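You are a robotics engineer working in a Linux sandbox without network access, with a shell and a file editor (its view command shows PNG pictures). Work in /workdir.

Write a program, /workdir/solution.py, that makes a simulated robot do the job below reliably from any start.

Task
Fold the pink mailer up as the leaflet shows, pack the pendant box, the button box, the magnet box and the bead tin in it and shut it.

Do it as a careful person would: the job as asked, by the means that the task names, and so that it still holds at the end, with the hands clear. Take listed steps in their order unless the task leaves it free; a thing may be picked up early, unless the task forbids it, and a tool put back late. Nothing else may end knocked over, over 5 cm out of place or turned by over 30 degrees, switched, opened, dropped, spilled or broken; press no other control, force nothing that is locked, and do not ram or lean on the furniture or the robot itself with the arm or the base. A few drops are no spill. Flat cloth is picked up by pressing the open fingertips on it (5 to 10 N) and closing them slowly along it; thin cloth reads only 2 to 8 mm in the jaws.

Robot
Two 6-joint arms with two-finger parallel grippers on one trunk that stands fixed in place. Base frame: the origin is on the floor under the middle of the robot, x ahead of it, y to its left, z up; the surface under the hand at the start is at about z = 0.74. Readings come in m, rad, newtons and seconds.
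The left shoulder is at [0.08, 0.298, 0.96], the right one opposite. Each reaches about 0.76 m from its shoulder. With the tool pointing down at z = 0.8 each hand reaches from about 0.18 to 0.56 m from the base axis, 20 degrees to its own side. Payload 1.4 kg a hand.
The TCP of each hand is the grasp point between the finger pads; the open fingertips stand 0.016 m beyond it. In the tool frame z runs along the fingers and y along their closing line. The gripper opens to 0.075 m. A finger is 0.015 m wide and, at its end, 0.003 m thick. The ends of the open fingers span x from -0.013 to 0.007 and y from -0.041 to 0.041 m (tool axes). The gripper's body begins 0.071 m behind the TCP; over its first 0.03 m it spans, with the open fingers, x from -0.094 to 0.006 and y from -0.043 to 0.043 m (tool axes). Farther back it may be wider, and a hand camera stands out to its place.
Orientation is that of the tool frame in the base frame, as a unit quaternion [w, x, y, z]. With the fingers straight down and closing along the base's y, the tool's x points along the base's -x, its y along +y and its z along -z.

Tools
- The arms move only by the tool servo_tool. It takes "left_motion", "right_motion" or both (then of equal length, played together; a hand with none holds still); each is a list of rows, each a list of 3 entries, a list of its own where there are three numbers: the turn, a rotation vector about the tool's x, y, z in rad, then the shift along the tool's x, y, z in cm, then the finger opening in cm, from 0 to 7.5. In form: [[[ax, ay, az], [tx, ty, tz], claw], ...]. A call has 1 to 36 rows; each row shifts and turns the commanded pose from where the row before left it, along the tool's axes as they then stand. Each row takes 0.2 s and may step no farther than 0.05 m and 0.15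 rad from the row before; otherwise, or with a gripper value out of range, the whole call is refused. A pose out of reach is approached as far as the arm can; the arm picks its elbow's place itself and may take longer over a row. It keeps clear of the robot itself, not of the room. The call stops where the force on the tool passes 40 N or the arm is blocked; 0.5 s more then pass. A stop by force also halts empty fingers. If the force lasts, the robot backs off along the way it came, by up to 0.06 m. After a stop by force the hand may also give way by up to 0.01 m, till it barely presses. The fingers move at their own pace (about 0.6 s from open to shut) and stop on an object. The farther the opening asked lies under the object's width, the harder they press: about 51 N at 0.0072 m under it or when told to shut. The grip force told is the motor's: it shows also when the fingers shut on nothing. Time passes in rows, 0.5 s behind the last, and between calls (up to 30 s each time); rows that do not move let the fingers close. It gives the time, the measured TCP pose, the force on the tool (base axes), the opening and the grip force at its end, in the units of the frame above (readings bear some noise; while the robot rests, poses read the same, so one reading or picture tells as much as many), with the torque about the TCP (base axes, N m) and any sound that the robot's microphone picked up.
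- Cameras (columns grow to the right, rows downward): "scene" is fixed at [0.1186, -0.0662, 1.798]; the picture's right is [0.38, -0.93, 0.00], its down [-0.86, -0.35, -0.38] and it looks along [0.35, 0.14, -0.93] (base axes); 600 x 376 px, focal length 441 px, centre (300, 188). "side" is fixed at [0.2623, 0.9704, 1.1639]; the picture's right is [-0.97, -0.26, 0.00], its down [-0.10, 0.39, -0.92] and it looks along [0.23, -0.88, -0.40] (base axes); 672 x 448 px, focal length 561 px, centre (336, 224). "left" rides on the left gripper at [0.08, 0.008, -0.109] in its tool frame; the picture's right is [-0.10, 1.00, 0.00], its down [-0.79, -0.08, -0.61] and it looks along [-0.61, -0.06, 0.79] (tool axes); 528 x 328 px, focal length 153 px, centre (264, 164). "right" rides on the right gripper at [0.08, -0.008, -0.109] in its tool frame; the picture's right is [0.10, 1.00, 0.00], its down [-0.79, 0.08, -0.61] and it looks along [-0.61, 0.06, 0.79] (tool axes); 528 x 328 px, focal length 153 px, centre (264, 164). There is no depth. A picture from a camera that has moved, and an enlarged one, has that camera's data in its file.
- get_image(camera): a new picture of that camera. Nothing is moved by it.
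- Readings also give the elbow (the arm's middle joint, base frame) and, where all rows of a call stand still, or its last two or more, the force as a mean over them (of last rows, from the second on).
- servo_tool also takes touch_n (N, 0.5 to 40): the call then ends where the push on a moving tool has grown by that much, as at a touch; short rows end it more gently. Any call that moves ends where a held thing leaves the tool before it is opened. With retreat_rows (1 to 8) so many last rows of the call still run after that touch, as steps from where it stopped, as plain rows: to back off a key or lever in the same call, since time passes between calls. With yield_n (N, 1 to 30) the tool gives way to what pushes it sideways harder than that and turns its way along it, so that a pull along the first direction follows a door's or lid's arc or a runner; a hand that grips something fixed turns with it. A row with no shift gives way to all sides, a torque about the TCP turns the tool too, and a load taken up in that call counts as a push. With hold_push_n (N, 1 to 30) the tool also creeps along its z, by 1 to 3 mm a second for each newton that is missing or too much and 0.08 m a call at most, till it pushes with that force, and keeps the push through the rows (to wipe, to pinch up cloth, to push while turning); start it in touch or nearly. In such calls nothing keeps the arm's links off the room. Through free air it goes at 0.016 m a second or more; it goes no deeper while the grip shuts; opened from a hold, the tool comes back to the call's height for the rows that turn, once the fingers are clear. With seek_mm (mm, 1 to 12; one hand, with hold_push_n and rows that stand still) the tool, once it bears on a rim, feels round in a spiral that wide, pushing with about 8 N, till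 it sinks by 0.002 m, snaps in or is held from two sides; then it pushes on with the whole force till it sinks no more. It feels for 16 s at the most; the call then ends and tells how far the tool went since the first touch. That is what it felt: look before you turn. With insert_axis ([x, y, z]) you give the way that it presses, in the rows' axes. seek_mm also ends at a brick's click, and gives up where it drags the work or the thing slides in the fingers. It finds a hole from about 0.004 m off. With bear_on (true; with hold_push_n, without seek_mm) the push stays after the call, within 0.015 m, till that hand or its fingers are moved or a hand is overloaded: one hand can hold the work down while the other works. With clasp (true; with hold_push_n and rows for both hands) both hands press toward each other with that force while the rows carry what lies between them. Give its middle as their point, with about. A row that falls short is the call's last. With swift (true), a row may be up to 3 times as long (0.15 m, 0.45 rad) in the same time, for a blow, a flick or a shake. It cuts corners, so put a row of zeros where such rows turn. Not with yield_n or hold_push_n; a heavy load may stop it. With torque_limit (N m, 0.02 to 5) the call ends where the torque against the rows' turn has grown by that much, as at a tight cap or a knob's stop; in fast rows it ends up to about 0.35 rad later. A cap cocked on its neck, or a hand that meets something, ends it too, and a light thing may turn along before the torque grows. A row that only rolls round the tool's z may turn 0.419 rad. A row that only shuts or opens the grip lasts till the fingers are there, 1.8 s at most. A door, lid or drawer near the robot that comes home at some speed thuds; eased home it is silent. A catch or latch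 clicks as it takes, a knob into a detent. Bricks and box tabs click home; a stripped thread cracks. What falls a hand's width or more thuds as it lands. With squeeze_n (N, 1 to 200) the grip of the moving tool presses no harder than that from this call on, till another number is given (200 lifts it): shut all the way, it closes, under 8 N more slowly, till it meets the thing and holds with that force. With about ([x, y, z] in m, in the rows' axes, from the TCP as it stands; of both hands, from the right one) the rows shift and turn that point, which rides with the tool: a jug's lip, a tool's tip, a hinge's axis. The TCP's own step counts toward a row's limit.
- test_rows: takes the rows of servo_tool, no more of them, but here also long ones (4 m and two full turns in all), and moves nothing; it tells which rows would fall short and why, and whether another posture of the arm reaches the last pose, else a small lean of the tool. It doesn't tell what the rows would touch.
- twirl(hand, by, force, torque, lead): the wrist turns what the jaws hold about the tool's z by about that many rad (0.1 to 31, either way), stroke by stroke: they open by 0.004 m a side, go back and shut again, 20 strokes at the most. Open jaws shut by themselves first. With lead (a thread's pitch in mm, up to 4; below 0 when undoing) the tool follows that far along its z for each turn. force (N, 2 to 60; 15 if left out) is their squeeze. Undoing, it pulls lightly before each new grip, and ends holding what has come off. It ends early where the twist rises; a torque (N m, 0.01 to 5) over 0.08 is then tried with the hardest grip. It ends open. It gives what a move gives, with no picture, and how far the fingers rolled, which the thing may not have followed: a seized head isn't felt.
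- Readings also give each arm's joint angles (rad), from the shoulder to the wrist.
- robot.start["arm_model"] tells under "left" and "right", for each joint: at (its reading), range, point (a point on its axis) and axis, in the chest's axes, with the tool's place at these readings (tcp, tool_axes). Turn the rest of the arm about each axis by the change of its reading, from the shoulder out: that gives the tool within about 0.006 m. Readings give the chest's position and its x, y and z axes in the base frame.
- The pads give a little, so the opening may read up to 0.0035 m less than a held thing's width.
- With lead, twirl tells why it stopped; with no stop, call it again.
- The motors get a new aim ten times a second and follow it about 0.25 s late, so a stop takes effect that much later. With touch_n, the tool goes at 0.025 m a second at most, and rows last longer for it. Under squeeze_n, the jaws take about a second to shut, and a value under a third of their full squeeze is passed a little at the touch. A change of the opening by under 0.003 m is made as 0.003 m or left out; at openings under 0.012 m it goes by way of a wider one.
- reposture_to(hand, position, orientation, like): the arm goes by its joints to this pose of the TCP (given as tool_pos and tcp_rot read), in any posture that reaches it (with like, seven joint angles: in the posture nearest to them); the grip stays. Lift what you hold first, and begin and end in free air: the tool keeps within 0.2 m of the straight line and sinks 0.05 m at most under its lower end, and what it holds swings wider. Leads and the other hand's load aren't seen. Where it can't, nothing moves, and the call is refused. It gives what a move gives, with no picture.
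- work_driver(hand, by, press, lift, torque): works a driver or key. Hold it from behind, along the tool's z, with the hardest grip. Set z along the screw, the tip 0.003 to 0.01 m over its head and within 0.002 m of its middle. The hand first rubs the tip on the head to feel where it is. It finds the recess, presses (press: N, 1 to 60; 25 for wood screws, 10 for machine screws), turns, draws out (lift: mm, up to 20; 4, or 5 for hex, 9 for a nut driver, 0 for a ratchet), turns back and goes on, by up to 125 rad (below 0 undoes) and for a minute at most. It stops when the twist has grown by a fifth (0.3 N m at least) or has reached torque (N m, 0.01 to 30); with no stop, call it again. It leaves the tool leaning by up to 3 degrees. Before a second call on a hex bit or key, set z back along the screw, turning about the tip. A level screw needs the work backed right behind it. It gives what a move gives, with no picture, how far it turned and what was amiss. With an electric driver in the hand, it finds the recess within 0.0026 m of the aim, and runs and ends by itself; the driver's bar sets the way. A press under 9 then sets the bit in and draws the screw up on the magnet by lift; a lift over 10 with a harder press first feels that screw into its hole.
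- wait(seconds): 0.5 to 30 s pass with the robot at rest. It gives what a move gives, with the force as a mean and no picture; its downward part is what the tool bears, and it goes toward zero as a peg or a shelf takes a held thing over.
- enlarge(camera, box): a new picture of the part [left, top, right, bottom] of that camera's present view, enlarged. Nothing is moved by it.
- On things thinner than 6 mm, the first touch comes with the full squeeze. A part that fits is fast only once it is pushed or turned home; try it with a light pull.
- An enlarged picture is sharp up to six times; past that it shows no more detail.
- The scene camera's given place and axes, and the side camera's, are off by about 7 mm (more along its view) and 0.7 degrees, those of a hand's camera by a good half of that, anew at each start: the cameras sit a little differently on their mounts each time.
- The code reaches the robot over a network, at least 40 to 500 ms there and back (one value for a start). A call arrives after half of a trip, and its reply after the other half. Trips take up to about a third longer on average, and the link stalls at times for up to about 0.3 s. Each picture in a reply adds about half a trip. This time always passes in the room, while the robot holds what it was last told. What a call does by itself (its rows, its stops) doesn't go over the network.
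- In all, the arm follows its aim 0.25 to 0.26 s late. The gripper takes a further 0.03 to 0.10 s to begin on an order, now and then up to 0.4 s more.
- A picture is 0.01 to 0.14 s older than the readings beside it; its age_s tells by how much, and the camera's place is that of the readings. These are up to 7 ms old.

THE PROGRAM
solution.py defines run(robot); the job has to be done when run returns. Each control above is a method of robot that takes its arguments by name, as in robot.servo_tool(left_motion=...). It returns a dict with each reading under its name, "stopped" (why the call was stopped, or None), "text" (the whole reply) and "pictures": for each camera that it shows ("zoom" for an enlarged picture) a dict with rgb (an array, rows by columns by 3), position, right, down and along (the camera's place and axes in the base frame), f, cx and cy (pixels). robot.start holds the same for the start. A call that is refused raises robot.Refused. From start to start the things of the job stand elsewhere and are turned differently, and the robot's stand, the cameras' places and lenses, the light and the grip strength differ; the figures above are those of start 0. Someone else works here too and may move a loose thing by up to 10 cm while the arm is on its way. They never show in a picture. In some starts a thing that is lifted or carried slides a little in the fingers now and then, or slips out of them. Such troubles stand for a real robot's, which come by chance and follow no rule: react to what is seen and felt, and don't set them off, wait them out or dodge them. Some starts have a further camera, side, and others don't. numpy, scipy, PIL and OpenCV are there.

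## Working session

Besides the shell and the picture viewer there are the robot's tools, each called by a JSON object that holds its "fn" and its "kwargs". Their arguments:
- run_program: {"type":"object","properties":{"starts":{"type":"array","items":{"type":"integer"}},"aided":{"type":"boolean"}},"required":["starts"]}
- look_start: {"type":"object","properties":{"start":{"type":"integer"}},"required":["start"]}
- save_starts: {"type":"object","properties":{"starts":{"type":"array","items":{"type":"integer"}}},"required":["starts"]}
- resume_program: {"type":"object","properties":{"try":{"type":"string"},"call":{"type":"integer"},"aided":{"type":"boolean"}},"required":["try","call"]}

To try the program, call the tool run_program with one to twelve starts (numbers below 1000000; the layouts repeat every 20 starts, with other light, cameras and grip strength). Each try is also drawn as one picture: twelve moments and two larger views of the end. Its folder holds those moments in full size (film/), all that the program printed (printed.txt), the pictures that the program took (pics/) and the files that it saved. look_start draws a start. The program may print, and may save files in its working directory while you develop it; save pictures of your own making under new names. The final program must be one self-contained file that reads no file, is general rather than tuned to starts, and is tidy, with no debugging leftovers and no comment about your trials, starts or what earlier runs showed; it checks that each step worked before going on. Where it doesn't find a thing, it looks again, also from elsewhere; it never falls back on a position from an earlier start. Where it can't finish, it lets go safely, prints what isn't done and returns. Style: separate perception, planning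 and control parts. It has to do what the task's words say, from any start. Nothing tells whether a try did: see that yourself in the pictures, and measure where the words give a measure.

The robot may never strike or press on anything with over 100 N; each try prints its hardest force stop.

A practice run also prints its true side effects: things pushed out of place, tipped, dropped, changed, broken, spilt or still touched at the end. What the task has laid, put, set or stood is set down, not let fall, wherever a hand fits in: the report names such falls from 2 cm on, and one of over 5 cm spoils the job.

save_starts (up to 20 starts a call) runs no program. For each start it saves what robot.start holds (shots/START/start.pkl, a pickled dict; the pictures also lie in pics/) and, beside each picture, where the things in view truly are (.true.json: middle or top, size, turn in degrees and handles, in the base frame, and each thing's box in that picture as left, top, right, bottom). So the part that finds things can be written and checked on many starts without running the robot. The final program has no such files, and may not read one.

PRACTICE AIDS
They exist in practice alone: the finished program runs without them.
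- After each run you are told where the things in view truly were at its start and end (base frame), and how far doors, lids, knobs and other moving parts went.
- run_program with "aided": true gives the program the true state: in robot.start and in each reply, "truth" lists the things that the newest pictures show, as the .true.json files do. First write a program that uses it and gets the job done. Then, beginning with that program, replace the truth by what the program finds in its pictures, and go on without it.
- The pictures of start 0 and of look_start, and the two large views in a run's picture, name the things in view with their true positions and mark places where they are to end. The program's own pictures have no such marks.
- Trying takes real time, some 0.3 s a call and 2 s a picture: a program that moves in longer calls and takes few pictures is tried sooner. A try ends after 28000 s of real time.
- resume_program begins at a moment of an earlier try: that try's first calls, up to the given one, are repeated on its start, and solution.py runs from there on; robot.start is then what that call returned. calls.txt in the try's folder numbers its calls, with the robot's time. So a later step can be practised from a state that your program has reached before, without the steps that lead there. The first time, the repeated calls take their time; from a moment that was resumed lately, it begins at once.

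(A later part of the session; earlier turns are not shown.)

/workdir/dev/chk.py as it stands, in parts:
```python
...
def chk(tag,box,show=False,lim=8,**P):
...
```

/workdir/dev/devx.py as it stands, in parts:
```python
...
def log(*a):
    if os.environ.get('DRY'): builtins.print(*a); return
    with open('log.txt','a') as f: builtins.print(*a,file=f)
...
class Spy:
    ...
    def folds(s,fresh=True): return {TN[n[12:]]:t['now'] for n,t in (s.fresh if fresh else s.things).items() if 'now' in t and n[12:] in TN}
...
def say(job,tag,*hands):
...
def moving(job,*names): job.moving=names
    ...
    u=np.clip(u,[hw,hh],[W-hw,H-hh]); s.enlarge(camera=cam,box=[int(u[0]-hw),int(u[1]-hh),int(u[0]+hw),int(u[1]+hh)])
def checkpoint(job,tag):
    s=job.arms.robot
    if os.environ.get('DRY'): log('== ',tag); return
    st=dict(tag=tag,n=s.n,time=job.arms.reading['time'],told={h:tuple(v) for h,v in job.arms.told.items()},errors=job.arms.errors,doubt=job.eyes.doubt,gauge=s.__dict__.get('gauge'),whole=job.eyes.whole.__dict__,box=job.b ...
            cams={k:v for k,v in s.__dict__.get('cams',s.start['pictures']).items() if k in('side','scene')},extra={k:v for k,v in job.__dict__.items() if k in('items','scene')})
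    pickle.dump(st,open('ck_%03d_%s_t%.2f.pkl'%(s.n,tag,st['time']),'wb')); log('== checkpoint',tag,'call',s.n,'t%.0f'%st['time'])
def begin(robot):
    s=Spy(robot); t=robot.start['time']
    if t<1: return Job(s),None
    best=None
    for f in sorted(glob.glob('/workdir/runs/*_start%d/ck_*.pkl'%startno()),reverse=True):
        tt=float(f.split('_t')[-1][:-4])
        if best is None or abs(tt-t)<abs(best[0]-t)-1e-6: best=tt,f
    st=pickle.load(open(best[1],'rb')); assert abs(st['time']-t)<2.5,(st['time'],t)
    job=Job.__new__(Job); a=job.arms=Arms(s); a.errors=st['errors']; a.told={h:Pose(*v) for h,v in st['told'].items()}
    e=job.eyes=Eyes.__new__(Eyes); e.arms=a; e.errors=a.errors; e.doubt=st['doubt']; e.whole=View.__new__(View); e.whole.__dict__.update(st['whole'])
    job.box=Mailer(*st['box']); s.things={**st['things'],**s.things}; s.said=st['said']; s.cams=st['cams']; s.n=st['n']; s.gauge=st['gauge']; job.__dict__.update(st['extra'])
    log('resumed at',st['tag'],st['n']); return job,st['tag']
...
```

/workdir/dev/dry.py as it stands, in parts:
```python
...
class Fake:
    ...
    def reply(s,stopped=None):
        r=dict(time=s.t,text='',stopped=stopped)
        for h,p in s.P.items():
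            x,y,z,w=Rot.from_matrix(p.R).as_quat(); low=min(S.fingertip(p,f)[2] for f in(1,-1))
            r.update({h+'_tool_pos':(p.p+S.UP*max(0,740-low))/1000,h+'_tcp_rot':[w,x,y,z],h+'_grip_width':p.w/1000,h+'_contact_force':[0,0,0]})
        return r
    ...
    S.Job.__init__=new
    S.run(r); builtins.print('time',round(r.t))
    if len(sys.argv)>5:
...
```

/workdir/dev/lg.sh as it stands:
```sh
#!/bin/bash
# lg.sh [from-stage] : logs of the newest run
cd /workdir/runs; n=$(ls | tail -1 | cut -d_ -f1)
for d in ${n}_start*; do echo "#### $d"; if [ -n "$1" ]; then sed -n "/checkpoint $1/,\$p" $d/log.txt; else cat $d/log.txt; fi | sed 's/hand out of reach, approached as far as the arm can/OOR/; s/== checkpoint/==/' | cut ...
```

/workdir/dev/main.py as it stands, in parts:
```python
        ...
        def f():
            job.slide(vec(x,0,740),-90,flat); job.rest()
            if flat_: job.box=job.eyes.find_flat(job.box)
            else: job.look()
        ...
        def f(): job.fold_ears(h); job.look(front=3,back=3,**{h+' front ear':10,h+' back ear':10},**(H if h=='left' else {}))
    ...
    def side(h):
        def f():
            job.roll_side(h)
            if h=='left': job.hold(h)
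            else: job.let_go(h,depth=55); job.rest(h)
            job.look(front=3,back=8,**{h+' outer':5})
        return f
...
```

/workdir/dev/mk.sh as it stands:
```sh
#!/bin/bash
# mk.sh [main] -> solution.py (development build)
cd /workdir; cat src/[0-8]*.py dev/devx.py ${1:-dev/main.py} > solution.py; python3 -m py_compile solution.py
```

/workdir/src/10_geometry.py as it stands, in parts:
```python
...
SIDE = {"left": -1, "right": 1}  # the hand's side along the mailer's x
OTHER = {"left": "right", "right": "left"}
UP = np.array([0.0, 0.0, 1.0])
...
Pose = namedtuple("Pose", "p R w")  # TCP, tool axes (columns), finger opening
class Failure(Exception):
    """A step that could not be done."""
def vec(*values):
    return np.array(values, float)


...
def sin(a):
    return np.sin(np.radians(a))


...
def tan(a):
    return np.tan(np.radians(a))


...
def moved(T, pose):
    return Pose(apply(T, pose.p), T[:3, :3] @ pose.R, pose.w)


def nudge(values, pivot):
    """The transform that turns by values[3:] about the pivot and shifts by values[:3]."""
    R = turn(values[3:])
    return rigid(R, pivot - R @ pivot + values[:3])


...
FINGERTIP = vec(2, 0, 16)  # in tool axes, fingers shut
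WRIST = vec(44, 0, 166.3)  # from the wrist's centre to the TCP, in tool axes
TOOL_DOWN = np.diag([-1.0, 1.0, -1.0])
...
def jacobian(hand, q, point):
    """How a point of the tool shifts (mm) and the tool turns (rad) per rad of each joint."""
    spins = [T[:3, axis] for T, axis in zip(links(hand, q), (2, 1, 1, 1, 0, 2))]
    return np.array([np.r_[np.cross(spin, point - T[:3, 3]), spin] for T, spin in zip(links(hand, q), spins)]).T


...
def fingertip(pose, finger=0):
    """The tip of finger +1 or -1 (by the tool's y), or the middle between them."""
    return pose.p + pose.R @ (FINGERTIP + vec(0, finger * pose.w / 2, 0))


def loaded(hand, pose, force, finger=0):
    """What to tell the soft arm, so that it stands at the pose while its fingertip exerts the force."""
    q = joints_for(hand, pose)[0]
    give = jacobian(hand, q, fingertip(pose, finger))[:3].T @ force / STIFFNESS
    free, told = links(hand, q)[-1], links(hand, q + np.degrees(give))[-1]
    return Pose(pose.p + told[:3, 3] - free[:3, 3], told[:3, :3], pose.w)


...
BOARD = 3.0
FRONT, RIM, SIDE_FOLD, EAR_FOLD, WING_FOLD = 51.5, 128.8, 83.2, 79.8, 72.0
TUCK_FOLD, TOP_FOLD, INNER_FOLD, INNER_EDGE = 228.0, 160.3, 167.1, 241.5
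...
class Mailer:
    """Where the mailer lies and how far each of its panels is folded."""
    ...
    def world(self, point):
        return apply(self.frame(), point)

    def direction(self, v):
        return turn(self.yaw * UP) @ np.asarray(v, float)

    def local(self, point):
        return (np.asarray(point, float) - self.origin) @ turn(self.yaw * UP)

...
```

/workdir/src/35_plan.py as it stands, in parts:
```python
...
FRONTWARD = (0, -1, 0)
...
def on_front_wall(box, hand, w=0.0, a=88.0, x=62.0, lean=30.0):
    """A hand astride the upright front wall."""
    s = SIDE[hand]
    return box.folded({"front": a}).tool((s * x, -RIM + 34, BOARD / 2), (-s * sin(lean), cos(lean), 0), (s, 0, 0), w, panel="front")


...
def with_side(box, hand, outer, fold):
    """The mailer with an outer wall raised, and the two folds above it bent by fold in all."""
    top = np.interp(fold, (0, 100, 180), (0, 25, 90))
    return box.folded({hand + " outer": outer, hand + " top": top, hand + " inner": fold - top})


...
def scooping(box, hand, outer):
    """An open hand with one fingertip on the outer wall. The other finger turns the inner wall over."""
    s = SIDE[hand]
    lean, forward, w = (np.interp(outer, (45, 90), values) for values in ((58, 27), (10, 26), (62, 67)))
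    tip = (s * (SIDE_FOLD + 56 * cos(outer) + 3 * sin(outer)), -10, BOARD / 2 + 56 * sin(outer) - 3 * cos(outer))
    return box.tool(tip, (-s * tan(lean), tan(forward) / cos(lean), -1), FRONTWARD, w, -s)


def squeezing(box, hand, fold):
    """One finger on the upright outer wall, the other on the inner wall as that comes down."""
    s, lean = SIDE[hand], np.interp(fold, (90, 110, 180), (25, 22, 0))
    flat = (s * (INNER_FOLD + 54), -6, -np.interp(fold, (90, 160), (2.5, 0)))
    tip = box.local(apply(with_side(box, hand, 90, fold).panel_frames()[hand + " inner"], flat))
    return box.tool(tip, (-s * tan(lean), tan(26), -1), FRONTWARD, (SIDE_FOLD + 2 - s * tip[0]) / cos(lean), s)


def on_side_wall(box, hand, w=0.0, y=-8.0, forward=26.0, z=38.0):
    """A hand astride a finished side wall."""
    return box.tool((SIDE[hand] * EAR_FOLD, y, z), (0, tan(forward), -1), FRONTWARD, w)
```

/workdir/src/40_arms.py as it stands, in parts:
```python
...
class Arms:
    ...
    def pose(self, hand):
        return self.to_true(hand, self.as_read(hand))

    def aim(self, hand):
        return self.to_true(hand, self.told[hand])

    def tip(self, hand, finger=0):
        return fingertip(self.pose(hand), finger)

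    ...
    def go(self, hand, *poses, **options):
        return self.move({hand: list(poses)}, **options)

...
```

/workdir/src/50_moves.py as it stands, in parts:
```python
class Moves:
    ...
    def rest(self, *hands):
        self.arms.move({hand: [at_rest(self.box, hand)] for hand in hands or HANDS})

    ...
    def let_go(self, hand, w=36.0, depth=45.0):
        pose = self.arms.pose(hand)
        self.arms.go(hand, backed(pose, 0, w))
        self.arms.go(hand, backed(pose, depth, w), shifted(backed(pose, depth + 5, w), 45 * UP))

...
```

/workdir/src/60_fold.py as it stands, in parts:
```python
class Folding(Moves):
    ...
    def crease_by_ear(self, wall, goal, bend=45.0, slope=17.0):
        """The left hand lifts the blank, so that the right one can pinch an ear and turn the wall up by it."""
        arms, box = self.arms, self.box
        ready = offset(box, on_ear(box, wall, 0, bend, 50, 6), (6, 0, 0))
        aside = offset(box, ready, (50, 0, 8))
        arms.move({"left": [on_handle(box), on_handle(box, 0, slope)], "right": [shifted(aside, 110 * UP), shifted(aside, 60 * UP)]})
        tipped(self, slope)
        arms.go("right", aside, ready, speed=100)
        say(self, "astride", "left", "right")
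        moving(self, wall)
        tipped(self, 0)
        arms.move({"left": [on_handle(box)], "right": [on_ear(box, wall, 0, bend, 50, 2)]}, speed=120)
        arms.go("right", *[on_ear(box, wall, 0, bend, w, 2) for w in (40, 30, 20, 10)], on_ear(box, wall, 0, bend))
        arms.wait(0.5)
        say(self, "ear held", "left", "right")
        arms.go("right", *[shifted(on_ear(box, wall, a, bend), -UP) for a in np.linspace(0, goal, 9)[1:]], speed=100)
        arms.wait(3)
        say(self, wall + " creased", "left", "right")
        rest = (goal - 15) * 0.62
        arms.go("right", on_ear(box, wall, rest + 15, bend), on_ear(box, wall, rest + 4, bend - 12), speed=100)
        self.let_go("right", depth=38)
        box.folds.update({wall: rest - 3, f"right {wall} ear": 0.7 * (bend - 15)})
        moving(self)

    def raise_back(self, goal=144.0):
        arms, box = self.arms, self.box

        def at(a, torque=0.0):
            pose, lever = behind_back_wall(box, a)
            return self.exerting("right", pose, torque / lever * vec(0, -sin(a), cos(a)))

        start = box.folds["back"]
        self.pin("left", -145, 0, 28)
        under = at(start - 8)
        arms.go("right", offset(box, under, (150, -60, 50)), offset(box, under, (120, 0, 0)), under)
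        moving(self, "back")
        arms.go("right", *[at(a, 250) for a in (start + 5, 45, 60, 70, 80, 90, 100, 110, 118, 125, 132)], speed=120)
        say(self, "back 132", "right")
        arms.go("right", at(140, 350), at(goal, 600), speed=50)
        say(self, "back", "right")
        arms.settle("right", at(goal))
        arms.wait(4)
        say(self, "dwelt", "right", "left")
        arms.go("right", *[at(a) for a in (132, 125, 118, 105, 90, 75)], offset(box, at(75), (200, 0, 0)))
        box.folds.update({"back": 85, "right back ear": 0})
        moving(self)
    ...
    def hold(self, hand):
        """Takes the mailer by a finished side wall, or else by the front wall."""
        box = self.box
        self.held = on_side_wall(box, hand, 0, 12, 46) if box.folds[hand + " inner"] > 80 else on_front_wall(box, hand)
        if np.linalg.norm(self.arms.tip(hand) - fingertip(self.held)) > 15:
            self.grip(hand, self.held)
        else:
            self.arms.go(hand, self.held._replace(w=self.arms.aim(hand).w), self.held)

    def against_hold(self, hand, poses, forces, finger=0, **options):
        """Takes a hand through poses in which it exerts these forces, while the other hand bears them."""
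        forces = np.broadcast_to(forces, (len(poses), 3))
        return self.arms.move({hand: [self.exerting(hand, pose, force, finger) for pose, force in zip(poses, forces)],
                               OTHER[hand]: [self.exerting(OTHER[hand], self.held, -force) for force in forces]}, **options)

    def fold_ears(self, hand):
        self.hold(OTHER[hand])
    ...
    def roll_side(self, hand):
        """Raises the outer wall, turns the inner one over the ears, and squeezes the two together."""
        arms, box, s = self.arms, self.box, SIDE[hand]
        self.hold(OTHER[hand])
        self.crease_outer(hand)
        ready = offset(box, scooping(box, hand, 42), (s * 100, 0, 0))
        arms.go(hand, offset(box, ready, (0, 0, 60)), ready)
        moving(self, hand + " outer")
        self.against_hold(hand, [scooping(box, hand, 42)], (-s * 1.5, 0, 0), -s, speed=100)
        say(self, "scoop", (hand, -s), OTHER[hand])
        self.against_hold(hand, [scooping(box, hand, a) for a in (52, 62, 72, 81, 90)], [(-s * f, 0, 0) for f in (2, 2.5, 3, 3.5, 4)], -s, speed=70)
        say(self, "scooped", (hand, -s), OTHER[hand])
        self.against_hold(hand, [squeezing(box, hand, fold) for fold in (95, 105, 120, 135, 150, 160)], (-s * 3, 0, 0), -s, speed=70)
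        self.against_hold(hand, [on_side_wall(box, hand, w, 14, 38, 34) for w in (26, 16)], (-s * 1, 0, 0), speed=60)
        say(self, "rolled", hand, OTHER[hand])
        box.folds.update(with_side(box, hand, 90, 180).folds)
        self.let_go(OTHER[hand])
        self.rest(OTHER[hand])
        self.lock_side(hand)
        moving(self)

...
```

```bash
cd /workdir; sed -i "s/r=dict(time=s.t,text='',stopped=stopped)/r=dict(time=s.t,text='heard: click',stopped=stopped)/; s/    S.run(r); builtins/    S.log=lambda *a:None; S.run(r); builtins/" dev/dry.py; python3 dev/dry.py 384 4 -94 lside,rears,rcrease,rside 2>&1 | cut -c1-220 | tail -40
```

```text
== lside t211
  !hold:1065 r FW -6 f+@2/2; r RFE -5 f+@2/2
  !grip:869 l LIW -2 f+@1/1
  !against_hold:1070 l LFE -2 f+@8/9
  !against_hold:1070 l LBE -1 f+@6/6
  !hold:1065 l LOW -5 f+@2/2; l LIW -5 f-@2/2
== rears t250
  !hold:1065 l LFE -2 f+@2/2; l LBE -2 f+@2/2; l LOW -5 f+@2/2; l LIW -5 f-@2/2
  !push_round:1027 r RLW 4 tool@9/9
  !fold_ear:1050 r RBE -1 f-@18/18
  !push_round:1027 r RFE 4 tool@6/8
  !push_round:1027 r FW 3 f+@11/11
  !push_round:1029 r TF 4 j4@1/1
== rcrease t292
  !hold:1065 l LFE -2 f+@2/2; l LBE -2 f+@2/2; l LOW -5 f+@2/2; l LIW -5 f-@2/2
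== rside t310
  !hold:1065 l LFE -2 f+@2/2; l LBE -2 f+@2/2; l LOW -5 f+@2/2; l LIW -5 f-@2/2
  !grip:869 r RIW -2 f-@1/1
  !against_hold:1070 l LFE -7 f+@14/14; l LOW -9 f+@14/14
  !against_hold:1070 l LIW -9 f+@6/9; r RFE -2 f-@8/9
  !against_hold:1070 r RBE -1 f-@6/6
time 354
```

{"fn": "resume_program", "kwargs": {"try": "034_start16", "call": 133, "aided": true}}

```text
start 16: the program crashed; ended at 318 s after 36 calls; force stops 0; side effects: order box left side is still touched; order box left inner is still touched; order box front is still touched; picture: runs/040_start16/film.png
truly, at the start (base frame, m): pink mailer middle [0.384, 0.004, 0.741], turned -94.0 degrees; pendant box middle [0.564, 0.199, 0.748], turned 64.0 degrees; pink mailer inside top [0.388, 0.003, 0.743], turned -94.0 degrees; button box middle [0.535, 0.317, 0.748], turned 130.0 degrees; magnet box middle [0.49, -0.245, 0.748], turned 169.0 degrees; bead tin middle [0.35, -0.351, 0.748], turned 58.0 degrees; pink mailer left inner wall middle [0.396, 0.208, 0.741], turned to 0.0 degrees (shut 90.0, open 0.0); pink mailer left wall top middle [0.394, 0.167, 0.741], turned to 0.0 degrees (shut 90.0, open 0.0); pink mailer right inner wall middle [0.371, -0.201, 0.741], turned to 0.0 degrees (shut 90.0, open 0.0); pink mailer left front ear middle [0.302, 0.112, 0.741], turned to -0.0 degrees (shut 90.0, open 0.0); pink mailer left outer wall middle [0.391, 0.125, 0.741], turned to -0.0 degrees (shut 90.0, open 0.0); pink mailer right wall top middle [0.374, -0.16, 0.741], turned to 0.0 degrees (shut 90.0, open 0.0)
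truly, at the end (base frame, m): pink mailer middle [0.449, 0.007, 0.747], turned -90.0 degrees; pendant box middle [0.564, 0.199, 0.748], turned 64.0 degrees; pink mailer inside top [0.453, 0.007, 0.749], turned -90.0 degrees; button box middle [0.535, 0.317, 0.748], turned 130.0 degrees; magnet box middle [0.523, -0.254, 0.748], turned 165.0 degrees; bead tin middle [0.35, -0.351, 0.748], turned 58.0 degrees; pink mailer left outer wall middle [0.452, 0.089, 0.788], turned to 90.3 degrees (shut 90.0, open 0.0); pink mailer left inner wall middle [0.452, 0.08, 0.792], turned to 121.5 degrees (shut 90.0, open 0.0); pink mailer left front ear middle [0.42, 0.086, 0.79], turned to 89.9 degrees (shut 90.0, open 0.0); pink mailer left wall top middle [0.455, 0.085, 0.828], turned to 53.1 degrees (shut 90.0, open 0.0); pink mailer left back ear middle [0.495, 0.086, 0.789], turned to 89.9 degrees (shut 90.0, open 0.0); pink mailer front wall middle [0.397, 0.006, 0.789], turned to 85.2 degrees (shut 90.0, open 0.0); pink mailer back wall middle [0.516, 0.006, 0.779], turned to 69.6 degrees (shut 90.0, open 0.0); pink mailer left lid wing middle [0.552, 0.105, 0.86], turned to 1.0 degrees (shut 90.0, open 0.0); pink mailer lid middle [0.553, 0.004, 0.859], turned to 0.0 degrees (shut 90.0, open 0.0); pink mailer right front ear middle [0.396, -0.097, 0.786], turned to -1.7 degrees (shut 90.0, open 0.0)
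truly, parts that move: pink mailer left inner wall turns from 90 (shut) to 0 (open) degrees: 0 at the start, 0 to 134.6 on the way, 121.5 at the end; pink mailer left wall top turns from 90 (shut) to 0 (open) degrees: 0 at the start, 0 to 64.7 on the way, 53.1 at the end; pink mailer right inner wall turns from 90 (shut) to 0 (open) degrees: 0 at the start, 0 to 1.1 on the way, 0.7 at the end; pink mailer left front ear turns from 90 (shut) to 0 (open) degrees: -0 at the start, -0 to 93.2 on the way, 89.9 at the end; pink mailer left outer wall turns from 90 (shut) to 0 (open) degrees: -0 at the start, -0.3 to 90.4 on the way, 90.3 at the end; pink mailer right wall top turns from 90 (shut) to 0 (open) degrees: 0 at the start, 0 to 1 on the way, 0.9 at the end; pink mailer right lid wing turns from 90 (shut) to 0 (open) degrees: 0.1 at the start, 0.1 to 0.1 on the way, 0.1 at the end; pink mailer right front ear turns from 90 (shut) to 0 (open) degrees: -1.9 at the start, -1.9 to -1.7 on the way, -1.7 at the end
Traceback (most recent call last):
  File "solution.py", line 1295, in run
    stages(job,at,[('cal',cal),('place',mid(335,True)),('crease',crease),('back',backear),('back2',back),('front',frontear),('front2',front),('lears',ears('left')),('lside',side('left')),('rears',ears('right')),('rcrease',rcrease),('rside',side('right'))])
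    ~~~~~~^^^^^^^^^^^^^^^^^^^^^^^^^^^^^^^^^^^^^^^^^^^^^^^^^^^^^^^^^^^^^^^^^^^^^^^^^^^^^^^^^^^^^^^^^^^^^^^^^^^^^^^^^^^^^^^^^^^^^^^^^^^^^^^^^^^^^^^^^^^^^^^^^^^^^^^^^^^^^^^^^^^^^^^^^^^^^^^^^^^^^^^^^^^^^^^^^^^^^^^^^^^^^^^^^^^^^^^^^^^^^^^^^^^^^^^^^^^^^^^^^^^^^^
  File "solution.py", line 1243, in stages
    f()
    ~^^
  File "solution.py", line 1289, in f
    job.roll_side(h)
    ~~~~~~~~~~~~~^^^
  File "solution.py", line 1114, in roll_side
    self.lock_side(hand)
    ~~~~~~~~~~~~~~^^^^^^
  File "solution.py", line 1134, in lock_side
    raise Failure("the tab of the %s wall did not click home" % hand)
<run_path>.Failure: the tab of the left wall did not click home
```

```bash
cd /workdir; dev/lg.sh
```

```text
#### 040_start16
resumed at lside 133
== lside call 133 t252
135 t256 gripped |r 61,-55,43 lag 1,2,1 F 1,-1,-1 w2 |box -1,-4,2 -0 t0 | LFE=93
137 t262 gripped |l -212,-12,26 lag 1,0,-2 F 0,0,1 w2 |box -1,-4,2 -0 t0 | LT=3
139 t269 outer creased |l -96,-10,134 lag 10,0,-2 F -1,0,2 w2 |r 61,-55,45 lag -3,3,2 F 2,-1,0 w2 |box 1,-4,2 -0 t0 | LT=6 LO=71
142 t274 let go |l -173,-24,186 lag 1,0,1 F 0,-1,-1 w36 |box 1,-5,2 -0 t1 | LI=26 BW=69
144 t279 scoop |l -126,-10,39 lag 2,-1,-1 F -1,0,1 w62 |r 60,-54,45 lag -4,2,2 F 0,0,0 w2 |box 0,-3,2 -0 t1 | LT=8 LO=79 LI=32 LBE=85
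145 t282 scooped |l -80,-5,62 lag 6,-4,1 F -3,1,0 w68 |r 59,-53,45 lag -11,3,5 F 3,0,0 w2 |box 0,0,2 -1 t1 | LI=67 LT=20 LO=90 LBE=90
147 t286 rolled |l -74,13,34 lag -2,2,1 F 0,-2,1 w16 |r 61,-47,45 lag -2,-5,1 F 0,1,-1 w2 |box 2,8,3 -2 t1 | LI=126 LFE=90 LT=44 FW=86
   [148] stopped in row 1 (left hand): the held thing left the tool; the commanded pose is now the measured one
152 t293 squeezed |l -77,13,33 lag -3,1,-1 F 0,0,0 w13 |box 0,9,1 -1 t0 | LI=124 LT=51 LID=0
153 t294 z 20 |l -78,16,23 lag -1,-2,-3 F -1,-2,4 w12 |box -1,10,1 -1 t0 | LI=122 LT=54
154 t296 z 14 |l -79,17,22 lag -1,-3,-8 F -3,-7,16 w9 |box 0,12,2 -1 t0 | LI=120 LT=59
155 t297 z 9 |l -79,17,20 lag -1,-3,-11 F -3,-10,28 w9 |box 0,12,2 -1 t0 | LI=115 LT=65
157 t299 eased |l -81,12,31 lag 1,2,3 F 0,1,-1 w16 |box -6,8,8 -0 t4 | LT=57
158 t301 squeezed |l -80,11,30 lag 1,3,2 F -1,-2,-1 w9 |box -2,7,8 -0 t4 | LI=121 LT=59
159 t302 z 20 |l -78,16,23 lag -2,-2,-3 F 0,-1,4 w9 |box 1,13,3 -0 t1 | 
160 t304 z 14 |l -78,19,21 lag -2,-5,-7 F -1,-5,12 w9 |box 2,16,2 -1 t0 | LI=119 LT=60
161 t305 z 9 |l -77,20,20 lag -3,-6,-11 F -2,-6,17 w9 |box 2,18,2 -0 t0 | 
163 t308 eased |l -80,13,33 lag 0,1,1 F 1,1,-2 w16 |box -5,10,8 +1 t4 | LT=54
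164 t310 squeezed |l -80,11,31 lag 0,3,1 F 1,1,-1 w11 |box -3,9,7 +1 t4 | LI=121 LT=56
165 t312 z 20 |l -78,17,23 lag -2,-3,-3 F -1,-1,5 w8 |box 1,15,3 -0 t1 | LT=59
166 t313 z 14 |l -78,19,21 lag -2,-5,-7 F -1,-4,13 w8 |box 2,17,3 -0 t1 | 
167 t314 z 9 |l -76,22,21 lag -3,-8,-12 F -2,-7,18 w9 |box 2,20,2 -0 t0 | 
169 t318 eased |l -79,11,32 lag 0,3,2 F 1,0,0 w14 |box -5,10,7 +1 t4 | LT=53
```

```bash
cd /workdir; python3 - <<'E'
s=open('src/60_fold.py').read()
a=s.index("        self.lock_side(hand)\n")
s=s[:a]+'''        moving(self)

    def lock_side(self, hand):
        """Presses the rolled wall down with the palm, while the inner finger brings its tab over the slot."""
        arms, box = self.arms, self.box

        def pressing(force, roll):
            return loaded(hand, over_side_wall(box, hand, 12, 22, roll), -force * UP, point=PALM)

        arms.heard = ""
        for force, roll in ((15, 5), (20, 7), (24, 9)):
            arms.go(hand, over_side_wall(box, hand, 12, 30), speed=40)
            say(self, "closed", hand)
            for way in ([(4, 0), (force, 0)], [(force, roll / 2)], [(force, roll)], [(force + 5, 0)]):
                arms.go(hand, *[pressing(*p) for p in way], speed=40, spin=10)
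                say(self, "press %s %s" % way[-1], hand)
            arms.go(hand, pressing(0, 0), over_side_wall(box, hand, 16, 23), speed=80)
            arms.go(hand, over_side_wall(box, hand, 16, 34), speed=40)
            say(self, "eased", hand)
            if "click" in arms.heard:
                return
        raise Failure("the tab of the %s wall did not click home" % hand)
'''
s=s.replace("[on_side_wall(box, hand, w, 14, 38, 34) for w in (26, 16)]","[over_side_wall(box, hand, w, 34) for w in (26, 16)]")
open('src/60_fold.py','w').write(s)
s=open('src/35_plan.py').read()
s+='''

def over_side_wall(box, hand, w, z, roll=0.0):
    """A hand astride a rolled side wall, leaning so that its palm can bear on the top. roll turns the fingertips outward."""
    s = SIDE[hand]
    return moved(nudge(np.r_[0, 0, 0, box.direction((0, -s * roll, 0))], box.world((s * EAR_FOLD, 0, 81))), on_side_wall(box, hand, w, 14, 38, z))
'''
open('src/35_plan.py','w').write(s)
s=open('src/10_geometry.py').read()
s=s.replace('''WRIST = vec(44''','''PALM = vec(6, 0, -71)  # the edge of the gripper's body, between the fingers
WRIST = vec(44''')
s=s.replace('''def loaded(hand, pose, force, finger=0):
    """What to tell the soft arm, so that it stands at the pose while its fingertip exerts the force."""''','''def loaded(hand, pose, force, finger=0, point=None):
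    """What to tell the soft arm, so that it stands at the pose while a fingertip, or a point of the tool, exerts the force."""''')
s=s.replace("jacobian(hand, q, fingertip(pose, finger))[:3]","jacobian(hand, q, fingertip(pose, finger) if point is None else pose.p + pose.R @ point)[:3]")
open('src/10_geometry.py','w').write(s)
s=open('dev/main.py').read()
s=s.replace("            job.roll_side(h)\n","            job.lock_side(h)\n")
s=s.replace("('lside',side('left'))","\n        ('lside',lambda:job.roll_side('left')),('llock',side('left'))").replace("('rside',side('right'))","('rside',lambda:job.roll_side('right')),\n        ('rlock',side('right'))")
open('dev/main.py','w').write(s)
s=open('dev/devx.py').read()
s=s.replace("        f()\n    checkpoint","        try: f()\n        except Failure as e: log('FAILURE',e); checkpoint(job,'fail'); return\n    checkpoint")
open('dev/devx.py','w').write(s)
E
dev/mk.sh
```

```text
(no output)
```

{"fn": "resume_program", "kwargs": {"try": "034_start16", "call": 133, "aided": true}}

```text
start 16: the program ran to its end; ended at 331 s after 40 calls; force stops 0; side effects: order box left side is still touched; order box left inner is still touched; order box front is still touched; picture: runs/041_start16/film.png
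truly, at the start (base frame, m): pink mailer middle [0.384, 0.004, 0.741], turned -94.0 degrees; pendant box middle [0.564, 0.199, 0.748], turned 64.0 degrees; pink mailer inside top [0.388, 0.003, 0.743], turned -94.0 degrees; button box middle [0.535, 0.317, 0.748], turned 130.0 degrees; magnet box middle [0.49, -0.245, 0.748], turned 169.0 degrees; bead tin middle [0.35, -0.351, 0.748], turned 58.0 degrees; pink mailer left inner wall middle [0.396, 0.208, 0.741], turned to 0.0 degrees (shut 90.0, open 0.0); pink mailer left wall top middle [0.394, 0.167, 0.741], turned to 0.0 degrees (shut 90.0, open 0.0); pink mailer right inner wall middle [0.371, -0.201, 0.741], turned to 0.0 degrees (shut 90.0, open 0.0); pink mailer left front ear middle [0.302, 0.112, 0.741], turned to -0.0 degrees (shut 90.0, open 0.0); pink mailer left outer wall middle [0.391, 0.125, 0.741], turned to -0.0 degrees (shut 90.0, open 0.0); pink mailer right wall top middle [0.374, -0.16, 0.741], turned to 0.0 degrees (shut 90.0, open 0.0)
truly, at the end (base frame, m): pink mailer middle [0.452, 0.01, 0.748], turned -94.0 degrees; pendant box middle [0.564, 0.199, 0.748], turned 64.0 degrees; pink mailer inside top [0.456, 0.01, 0.75], turned -94.0 degrees; button box middle [0.535, 0.317, 0.748], turned 130.0 degrees; magnet box middle [0.519, -0.251, 0.748], turned 161.0 degrees; bead tin middle [0.35, -0.351, 0.748], turned 58.0 degrees; pink mailer left front ear middle [0.421, 0.091, 0.792], turned to 89.5 degrees (shut 90.0, open 0.0); pink mailer left outer wall middle [0.458, 0.091, 0.791], turned to 90.0 degrees (shut 90.0, open 0.0); pink mailer left inner wall middle [0.457, 0.082, 0.795], turned to 115.9 degrees (shut 90.0, open 0.0); pink mailer left wall top middle [0.457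, 0.087, 0.831], turned to 58.2 degrees (shut 90.0, open 0.0); pink mailer left back ear middle [0.5, 0.085, 0.795], turned to 89.5 degrees (shut 90.0, open 0.0); pink mailer front wall middle [0.392, 0.013, 0.784], turned to 78.1 degrees (shut 90.0, open 0.0); pink mailer back wall middle [0.516, 0.004, 0.786], turned to 70.3 degrees (shut 90.0, open 0.0); pink mailer left lid wing middle [0.551, 0.098, 0.873], turned to 0.9 degrees (shut 90.0, open 0.0); pink mailer lid middle [0.544, -0.003, 0.869], turned to -0.2 degrees (shut 90.0, open 0.0); pink mailer right front ear middle [0.384, -0.089, 0.778], turned to -1.7 degrees (shut 90.0, open 0.0)
truly, parts that move: pink mailer left inner wall turns from 90 (shut) to 0 (open) degrees: 0 at the start, 0 to 134.9 on the way, 115.9 at the end; pink mailer left wall top turns from 90 (shut) to 0 (open) degrees: 0 at the start, 0 to 69.7 on the way, 58.2 at the end; pink mailer right inner wall turns from 90 (shut) to 0 (open) degrees: 0 at the start, 0 to 1.1 on the way, 0.6 at the end; pink mailer left front ear turns from 90 (shut) to 0 (open) degrees: -0 at the start, -0 to 92.8 on the way, 89.5 at the end; pink mailer left outer wall turns from 90 (shut) to 0 (open) degrees: -0 at the start, -0.1 to 90.4 on the way, 90 at the end; pink mailer right wall top turns from 90 (shut) to 0 (open) degrees: 0 at the start, 0 to 1 on the way, 0.9 at the end; pink mailer right lid wing turns from 90 (shut) to 0 (open) degrees: 0.1 at the start, 0.1 to 0.1 on the way, 0.1 at the end; pink mailer right front ear turns from 90 (shut) to 0 (open) degrees: -1.9 at the start, -1.9 to -1.7 on the way, -1.7 at the end
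```

```bash
cd /workdir; dev/lg.sh llock
```

```text
#### 041_start16
== llock call 150 t292
151 t293 closed |l -79,15,32 lag -1,-1,-2 F -1,0,2 w10 |box 0,11,1 -1 t0 | LI=122 LT=56 LID=0
152 t295 press 15 0 |l -83,11,17 lag -9,-18,-12 F 0,-1,11 w10 |box -3,11,2 -1 t0 | LI=115 LT=64
153 t296 press 15 2.5 |l -83,10,17 lag -10,-16,-11 F 0,1,9 w13 |box -3,11,2 -1 t0 | LI=112 LT=66
154 t298 press 15 5 |l -85,10,16 lag -9,-15,-10 F -1,-3,11 w14 |box -3,11,1 -1 t0 | LI=110 LT=70 FW=84
155 t299 press 20 0 |l -83,7,14 lag -13,-21,-14 F 2,0,15 w13 |box -3,11,2 -1 t1 | LI=114 LT=64
157 t302 eased |l -81,14,32 lag 1,0,2 F 0,1,-1 w16 |box -6,15,10 -3 t3 | LI=116 LT=58
158 t304 closed |l -81,14,30 lag 2,0,0 F -1,-1,-1 w10 |box -3,18,10 -0 t1 | LI=120 LT=60
159 t306 press 20 0 |l -84,7,14 lag -12,-20,-14 F -1,-1,16 w13 |box -5,15,2 -1 t1 | FW=82
160 t308 press 20 3.5 |l -85,5,14 lag -12,-17,-13 F -1,-1,14 w13 |box -5,15,3 -1 t1 | 
161 t309 press 20 7 |l -86,5,14 lag -13,-16,-12 F -2,-2,15 w12 |box -5,15,3 -1 t1 | LT=61
   [162] stopped in row 3 (left hand): the held thing left the tool; the commanded pose is now the measured one
163 t313 press 25 0 |l -86,1,11 lag -14,-22,-16 F 2,-1,24 w11 |box -4,14,5 -2 t4 | 
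165 t316 eased |l -82,9,29 lag 2,5,5 F 0,-1,-2 w16 |box -7,15,10 -2 t3 | LI=117 LT=57
166 t318 closed |l -83,8,26 lag 3,6,4 F -1,-1,-1 w12 |box -6,17,7 -0 t2 | LI=119
167 t320 press 24 0 |l -86,2,11 lag -13,-21,-15 F -1,-3,26 w12 |box -7,14,2 -0 t1 | 
168 t321 press 24 4.5 |l -88,1,12 lag -13,-18,-14 F -2,-2,24 w13 |box -7,14,2 -0 t1 | LT=60
169 t323 press 24 9 |l -88,2,12 lag -14,-16,-13 F -3,-2,25 w14 |box -7,14,2 -0 t1 | LT=62
   [170] stopped in row 4 (left hand): the held thing left the tool; the commanded pose is now the measured one
171 t327 press 29 0 |l -89,-8,5 lag -14,-19,-14 F 2,-4,26 w12 |box -4,11,8 -3 t6 | LI=116 FW=79
173 t331 eased |l -85,5,26 lag 5,9,8 F 0,0,-3 w16 |box -8,13,8 -3 t3 | LT=58
FAILURE the tab of the left wall did not click home
== fail call 173 t331
```

```bash
cd /workdir; python3 - <<'E'
s=open('src/60_fold.py').read()
a=s.index("        self.against_hold(hand, [squeezing(box, hand, fold) for fold in (95")
s=s[:a]+'''        self.track(OTHER[hand])
        self.against_hold(hand, [squeezing(box, hand, fold) for fold in (95, 105, 120, 135, 150, 160)], (-s * 3, 0, 0), -s, speed=70)
        self.track(OTHER[hand])
        self.against_hold(hand, [over_side_wall(box, hand, w, z) for w, z in ((26, 27), (16, 24))], (-s * 1, 0, 0), speed=60)
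        say(self, "rolled", hand, OTHER[hand])
        box.folds.update(with_side(box, hand, 90, 180).folds)
        moving(self)

    def lock_side(self, hand):
        """Presses the rolled wall down with the palm, while the inner finger brings its tab over the slot."""
        arms, box = self.arms, self.box

        def pressing(force, roll):
            return loaded(hand, over_side_wall(box, hand, 12, 9, roll), -force * UP, point=PALM)

        arms.heard = ""
        for force, roll in ((16, 4), (21, 6), (25, 8)):
            self.track(OTHER[hand])
            arms.go(hand, over_side_wall(box, hand, 12, 18), speed=40)
            say(self, "closed", hand, OTHER[hand])
            for way in ([(4, 0), (force, 0)], [(force, roll / 2)], [(force, roll)], [(force + 6, 0)]):
                arms.go(hand, *[pressing(*p) for p in way], speed=40, spin=10)
                say(self, "press %s %s" % way[-1], hand)
            arms.go(hand, pressing(0, 0), over_side_wall(box, hand, 16, 13), speed=80)
            arms.go(hand, over_side_wall(box, hand, 16, 22), speed=40)
            say(self, "eased", hand)
            if "click" in arms.heard:
                return
        raise Failure("the tab of the %s wall did not click home" % hand)
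'''
s=s.replace('''            self.arms.go(hand, self.held._replace(w=self.arms.aim(hand).w), self.held)
''','''            self.arms.go(hand, self.held._replace(w=self.arms.aim(hand).w), self.held)
        miss = self.arms.tip(hand) - fingertip(self.held)
        self.held_at = box.local(self.arms.tip(hand) - self.held.R[:, 1] * (miss @ self.held.R[:, 1]))
        self.track(hand)

    def track(self, holder):
        """The mailer goes with the hand that holds it."""
        self.box.origin[:2] += (self.arms.tip(holder) - self.box.world(self.held_at))[:2]
''')
open('src/60_fold.py','w').write(s)
s=open('src/35_plan.py').read()
s=s.replace("on_side_wall(box, hand, w, 14, 38, z)","on_side_wall(box, hand, w, 13, 32, z)")
s=s.replace("lean, forward, w = (np.interp(outer, (45, 90), values) for values in ((58, 27), (10, 26), (62, 67)))","lean, forward, w, y = (np.interp(outer, (45, 90), values) for values in ((58, 27), (10, 27), (62, 67), (-10, 4)))")
s=s.replace("+ 3 * sin(outer)), -10, BOARD","+ 3 * sin(outer)), y, BOARD")
s=s.replace("flat = (s * (INNER_FOLD + 54), -6,","flat = (s * (INNER_FOLD + 54), 9,").replace("(-s * tan(lean), tan(26), -1), FRONTWARD, (SIDE_FOLD","(-s * tan(lean), tan(29), -1), FRONTWARD, (SIDE_FOLD")
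open('src/35_plan.py','w').write(s)
s=open('dev/main.py').read()
s=s.replace("            job.lock_side(h)\n","            job.lock_side(h); job.let_go(OTHER[h]); job.rest(OTHER[h])\n")
open('dev/main.py','w').write(s)
s=open('dev/devx.py').read()
s=s.replace("extra={k:v for k,v in job.__dict__.items() if k in('items','scene')})","extra={k:v for k,v in job.__dict__.items() if k in('items','scene','held_at')},held=tuple(job.__dict__.get('held',())))")
s=s.replace("job.__dict__.update(st['extra'])","job.__dict__.update(st['extra']); job.held=st.get('held') and Pose(*st['held'])")
open('dev/devx.py','w').write(s)
E
dev/mk.sh; cat > /tmp/c1.py <<'E'
import sys; sys.path.insert(0,'/workdir/dev')
from chk import *
box=Mailer((445,0,740),-90,{'front':86,'back':87,'left front ear':90,'left back ear':90})
R=on_front_wall(box,'right')
for a in (52,72,90): chk(a,with_side(box,'left',a,27),left=scooping(box,'left',a),lim=6)
for f in (95,120,150): chk(f,with_side(box,'left',90,f),left=squeezing(box,'left',f),lim=6)
chk('p',with_side(box,'left',90,180),left=over_side_wall(box,'left',12,9),right=R,lim=6)
E
python3 /tmp/c1.py
```

```text
52 |l LOW:f+=1 LIW:f-=-2 LIW:tool=1
72 |l LOW:f+=1 LIW:f-=-8 LIW:tool=4
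90 |l LOW:f+=0 LIW:f-=-11 LIW:tool=7
95 |l L:f-=2 TF:f-=0 LBE:f+=3 LLW:f+=0 LOW:f+=0 LIW:f-=1 TF:tool=8
120 |l L:f-=0 LBE:f+=3 LLW:f+=-0 LOW:f+=0 LIW:f-=1 L:tool=9 TF:tool=9 LLW:tool=7
150 |l L:f-=1 LLW:f+=1 LOW:f+=1 LIW:f-=0
p |l flow6 B:f+=2 L:f-=3 LLW:f+=2 LOW:f+=1 LWT:f+=1 LIW:f-=1 LFE:tool=2 LOW:tool=1 LWT:tool=1 LIW:tool=1 |r FW:f+=-4 RFE:f+=-4
```

{"fn": "resume_program", "kwargs": {"try": "034_start16", "call": 133, "aided": true}}

```text
start 16: the program crashed; ended at 252 s after 0 calls; force stops 0; side effects: none; picture: runs/042_start16/film.png
truly, at the start (base frame, m): pink mailer middle [0.384, 0.004, 0.741], turned -94.0 degrees; pendant box middle [0.564, 0.199, 0.748], turned 64.0 degrees; pink mailer inside top [0.388, 0.003, 0.743], turned -94.0 degrees; button box middle [0.535, 0.317, 0.748], turned 130.0 degrees; magnet box middle [0.49, -0.245, 0.748], turned 169.0 degrees; bead tin middle [0.35, -0.351, 0.748], turned 58.0 degrees; pink mailer left inner wall middle [0.396, 0.208, 0.741], turned to 0.0 degrees (shut 90.0, open 0.0); pink mailer left wall top middle [0.394, 0.167, 0.741], turned to 0.0 degrees (shut 90.0, open 0.0); pink mailer right inner wall middle [0.371, -0.201, 0.741], turned to 0.0 degrees (shut 90.0, open 0.0); pink mailer left front ear middle [0.302, 0.112, 0.741], turned to -0.0 degrees (shut 90.0, open 0.0); pink mailer left outer wall middle [0.391, 0.125, 0.741], turned to -0.0 degrees (shut 90.0, open 0.0); pink mailer right wall top middle [0.374, -0.16, 0.741], turned to 0.0 degrees (shut 90.0, open 0.0)
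truly, at the end (base frame, m): pink mailer middle [0.439, 0.002, 0.741], turned -91.0 degrees; pendant box middle [0.564, 0.199, 0.748], turned 64.0 degrees; pink mailer inside top [0.443, 0.002, 0.743], turned -91.0 degrees; button box middle [0.535, 0.317, 0.748], turned 130.0 degrees; magnet box middle [0.506, -0.248, 0.748], turned 166.0 degrees; bead tin middle [0.35, -0.351, 0.748], turned 58.0 degrees; pink mailer left inner wall middle [0.442, 0.201, 0.762], turned to 25.6 degrees (shut 90.0, open 0.0); pink mailer right inner wall middle [0.436, -0.203, 0.743], turned to 1.1 degrees (shut 90.0, open 0.0); pink mailer right wall top middle [0.436, -0.162, 0.742], turned to 1.0 degrees (shut 90.0, open 0.0); pink mailer right lid wing middle [0.536, -0.1, 0.858], turned to 0.1 degrees (shut 90.0, open 0.0); pink mailer left wall top middle [0.442, 0.166, 0.742], turned to 5.9 degrees (shut 90.0, open 0.0); pink mailer right front ear middle [0.381, -0.1, 0.778], turned to -1.9 degrees (shut 90.0, open 0.0); pink mailer left lid wing middle [0.538, 0.101, 0.858], turned to 1.0 degrees (shut 90.0, open 0.0); pink mailer right outer wall middle [0.437, -0.12, 0.742], turned to 0.1 degrees (shut 90.0, open 0.0); pink mailer left front ear middle [0.408, 0.081, 0.781], turned to 92.8 degrees (shut 90.0, open 0.0); pink mailer left outer wall middle [0.441, 0.124, 0.742], turned to 0.1 degrees (shut 90.0, open 0.0)
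truly, parts that move: pink mailer left inner wall turns from 90 (shut) to 0 (open) degrees: 0 at the start, 0 to 25.6 on the way, 25.6 at the end; pink mailer left wall top turns from 90 (shut) to 0 (open) degrees: 0 at the start, 0 to 5.9 on the way, 5.9 at the end; pink mailer right inner wall turns from 90 (shut) to 0 (open) degrees: 0 at the start, 0 to 1.1 on the way, 1.1 at the end; pink mailer left front ear turns from 90 (shut) to 0 (open) degrees: -0 at the start, -0 to 92.8 on the way, 92.8 at the end; pink mailer left outer wall turns from 90 (shut) to 0 (open) degrees: -0 at the start, -0 to 0.1 on the way, 0.1 at the end; pink mailer right wall top turns from 90 (shut) to 0 (open) degrees: 0 at the start, 0 to 1 on the way, 1 at the end; pink mailer right lid wing turns from 90 (shut) to 0 (open) degrees: 0.1 at the start, 0.1 to 0.1 on the way, 0.1 at the end; pink mailer right front ear turns from 90 (shut) to 0 (open) degrees: -1.9 at the start, -1.9 to -1.9 on the way, -1.9 at the end
Traceback (most recent call last):
  File "solution.py", line 1312, in run
    stages(job,at,[('cal',cal),('place',mid(335,True)),('crease',crease),('back',backear),('back2',back),('front',frontear),('front2',front),('lears',ears('left')),
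    ~~~~~~^^^^^^^^^^^^^^^^^^^^^^^^^^^^^^^^^^^^^^^^^^^^^^^^^^^^^^^^^^^^^^^^^^^^^^^^^^^^^^^^^^^^^^^^^^^^^^^^^^^^^^^^^^^^^^^^^^^^^^^^^^^^^^^^^^^^^^^^^^^^^^^^^^^^^^^^^^
  File "solution.py", line 1257, in stages
    checkpoint(job,n)
    ~~~~~~~~~~^^^^^^^
  File "solution.py", line 1240, in checkpoint
    cams={k:v for k,v in s.__dict__.get('cams',s.start['pictures']).items() if k in('side','scene')},extra={k:v for k,v in job.__dict__.items() if k in('items','scene','held_at')},held=tuple(job.__dict__.get('held',())))
                                                                                                                                                                                         ~~~~~^^^^^^^^^^^^^^^^^^^^^^^^^^^^^
TypeError: 'NoneType' object is not iterable
```

```bash
cd /workdir; dev/lg.sh | tail -n +7
```

```text
(no output)
```

```bash
cd /workdir; python3 - <<'E'
s=open('dev/devx.py').read()
s=s.replace("held=tuple(job.__dict__.get('held',())))","held=tuple(job.__dict__.get('held') or ()))")
s=s.replace("        checkpoint(job,n)\n        if n==stop: return\n        try: f()\n        except Failure as e: log('FAILURE',e); checkpoint(job,'fail'); return\n",
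"""        try:
            checkpoint(job,n)
            if n==stop or f is None: return
            f()
        except Exception as e:
            import traceback; log('FAILURE',repr(e),[(x.name,x.lineno) for x in traceback.extract_tb(e.__traceback__)[-4:]]); return
""")
open('dev/devx.py','w').write(s)
s=open('dev/main.py').read()
s=s.replace("('rlock',side('right'))])","('rlock',side('right')),('pack',None)])")
open('dev/main.py','w').write(s)
E
dev/mk.sh; python3 dev/dry.py 384 4 -94 rlock 2>&1 | cut -c1-220 | tail -4
```

```text
  !lock_side:1140 l LFE -2 f+@2/2; l LBE -2 f+@2/2; l LOW -4 f+@2/2; l LIW -6 f-@2/2; r RFE 4 f-@2/2; r RBE 4 f-@2/2; r ROW 1 f-@2/2; r RIW 1 f+@2/2
  !lock_side:1143 r RFE -5 f+@5/5; r RBE -4 f+@5/5; r ROW -4 tool@4/5; r RWT -2 tool@2/5; r RIW -8 f+@5/5; r FW 3 tool@5/5
  !lock_side:1143 r FW -1 tool@2/2; r RFE -8 f+@2/2
time 360
```

{"fn": "resume_program", "kwargs": {"try": "034_start16", "call": 133, "aided": true}}

```text
start 16: the program ran to its end; ended at 434 s after 93 calls; force stops 1, the hardest at 42 N; side effects: none; picture: runs/043_start16/film.png
truly, at the start (base frame, m): pink mailer middle [0.384, 0.004, 0.741], turned -94.0 degrees; pendant box middle [0.564, 0.199, 0.748], turned 64.0 degrees; pink mailer inside top [0.388, 0.003, 0.743], turned -94.0 degrees; button box middle [0.535, 0.317, 0.748], turned 130.0 degrees; magnet box middle [0.49, -0.245, 0.748], turned 169.0 degrees; bead tin middle [0.35, -0.351, 0.748], turned 58.0 degrees; pink mailer left inner wall middle [0.396, 0.208, 0.741], turned to 0.0 degrees (shut 90.0, open 0.0); pink mailer left wall top middle [0.394, 0.167, 0.741], turned to 0.0 degrees (shut 90.0, open 0.0); pink mailer right inner wall middle [0.371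, -0.201, 0.741], turned to 0.0 degrees (shut 90.0, open 0.0); pink mailer left front ear middle [0.302, 0.112, 0.741], turned to -0.0 degrees (shut 90.0, open 0.0); pink mailer left outer wall middle [0.391, 0.125, 0.741], turned to -0.0 degrees (shut 90.0, open 0.0); pink mailer right wall top middle [0.374, -0.16, 0.741], turned to 0.0 degrees (shut 90.0, open 0.0)
truly, at the end (base frame, m): pink mailer middle [0.453, 0.021, 0.741], turned -92.0 degrees; pendant box middle [0.564, 0.199, 0.748], turned 64.0 degrees; pink mailer inside top [0.457, 0.021, 0.743], turned -92.0 degrees; button box middle [0.535, 0.317, 0.748], turned 130.0 degrees; magnet box middle [0.508, -0.248, 0.748], turned 164.0 degrees; bead tin middle [0.35, -0.351, 0.748], turned 58.0 degrees; pink mailer left wall top middle [0.456, 0.101, 0.819], turned to 89.8 degrees (shut 90.0, open 0.0); pink mailer right wall top middle [0.451, -0.059, 0.818], turned to 92.1 degrees (shut 90.0, open 0.0); pink mailer left lid wing middle [0.553, 0.118, 0.859], turned to 0.9 degrees (shut 90.0, open 0.0); pink mailer right lid wing middle [0.546, -0.082, 0.859], turned to 0.1 degrees (shut 90.0, open 0.0); pink mailer left outer wall middle [0.456, 0.105, 0.78], turned to 89.6 degrees (shut 90.0, open 0.0); pink mailer right outer wall middle [0.45, -0.062, 0.78], turned to 89.6 degrees (shut 90.0, open 0.0); pink mailer left front ear middle [0.427, 0.102, 0.779], turned to 89.5 degrees (shut 90.0, open 0.0); pink mailer right front ear middle [0.421, -0.058, 0.779], turned to 89.5 degrees (shut 90.0, open 0.0); pink mailer left inner wall middle [0.456, 0.097, 0.781], turned to 89.6 degrees (shut 90.0, open 0.0); pink mailer right inner wall middle [0.451, -0.055, 0.781], turned to 87.4 degrees (shut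 90.0, open 0.0)
truly, parts that move: pink mailer left inner wall turns from 90 (shut) to 0 (open) degrees: 0 at the start, 0 to 134.2 on the way, 89.6 at the end; pink mailer left wall top turns from 90 (shut) to 0 (open) degrees: 0 at the start, 0 to 92.8 on the way, 89.8 at the end; pink mailer right inner wall turns from 90 (shut) to 0 (open) degrees: 0 at the start, 0 to 97.8 on the way, 87.4 at the end; pink mailer left front ear turns from 90 (shut) to 0 (open) degrees: -0 at the start, -0 to 92.8 on the way, 89.5 at the end; pink mailer left outer wall turns from 90 (shut) to 0 (open) degrees: -0 at the start, -0.3 to 90.4 on the way, 89.6 at the end; pink mailer right wall top turns from 90 (shut) to 0 (open) degrees: 0 at the start, 0 to 93.8 on the way, 92.1 at the end; pink mailer right lid wing turns from 90 (shut) to 0 (open) degrees: 0.1 at the start, 0.1 to 0.1 on the way, 0.1 at the end; pink mailer right front ear turns from 90 (shut) to 0 (open) degrees: -1.9 at the start, -1.9 to 160.6 on the way, 89.5 at the end
```

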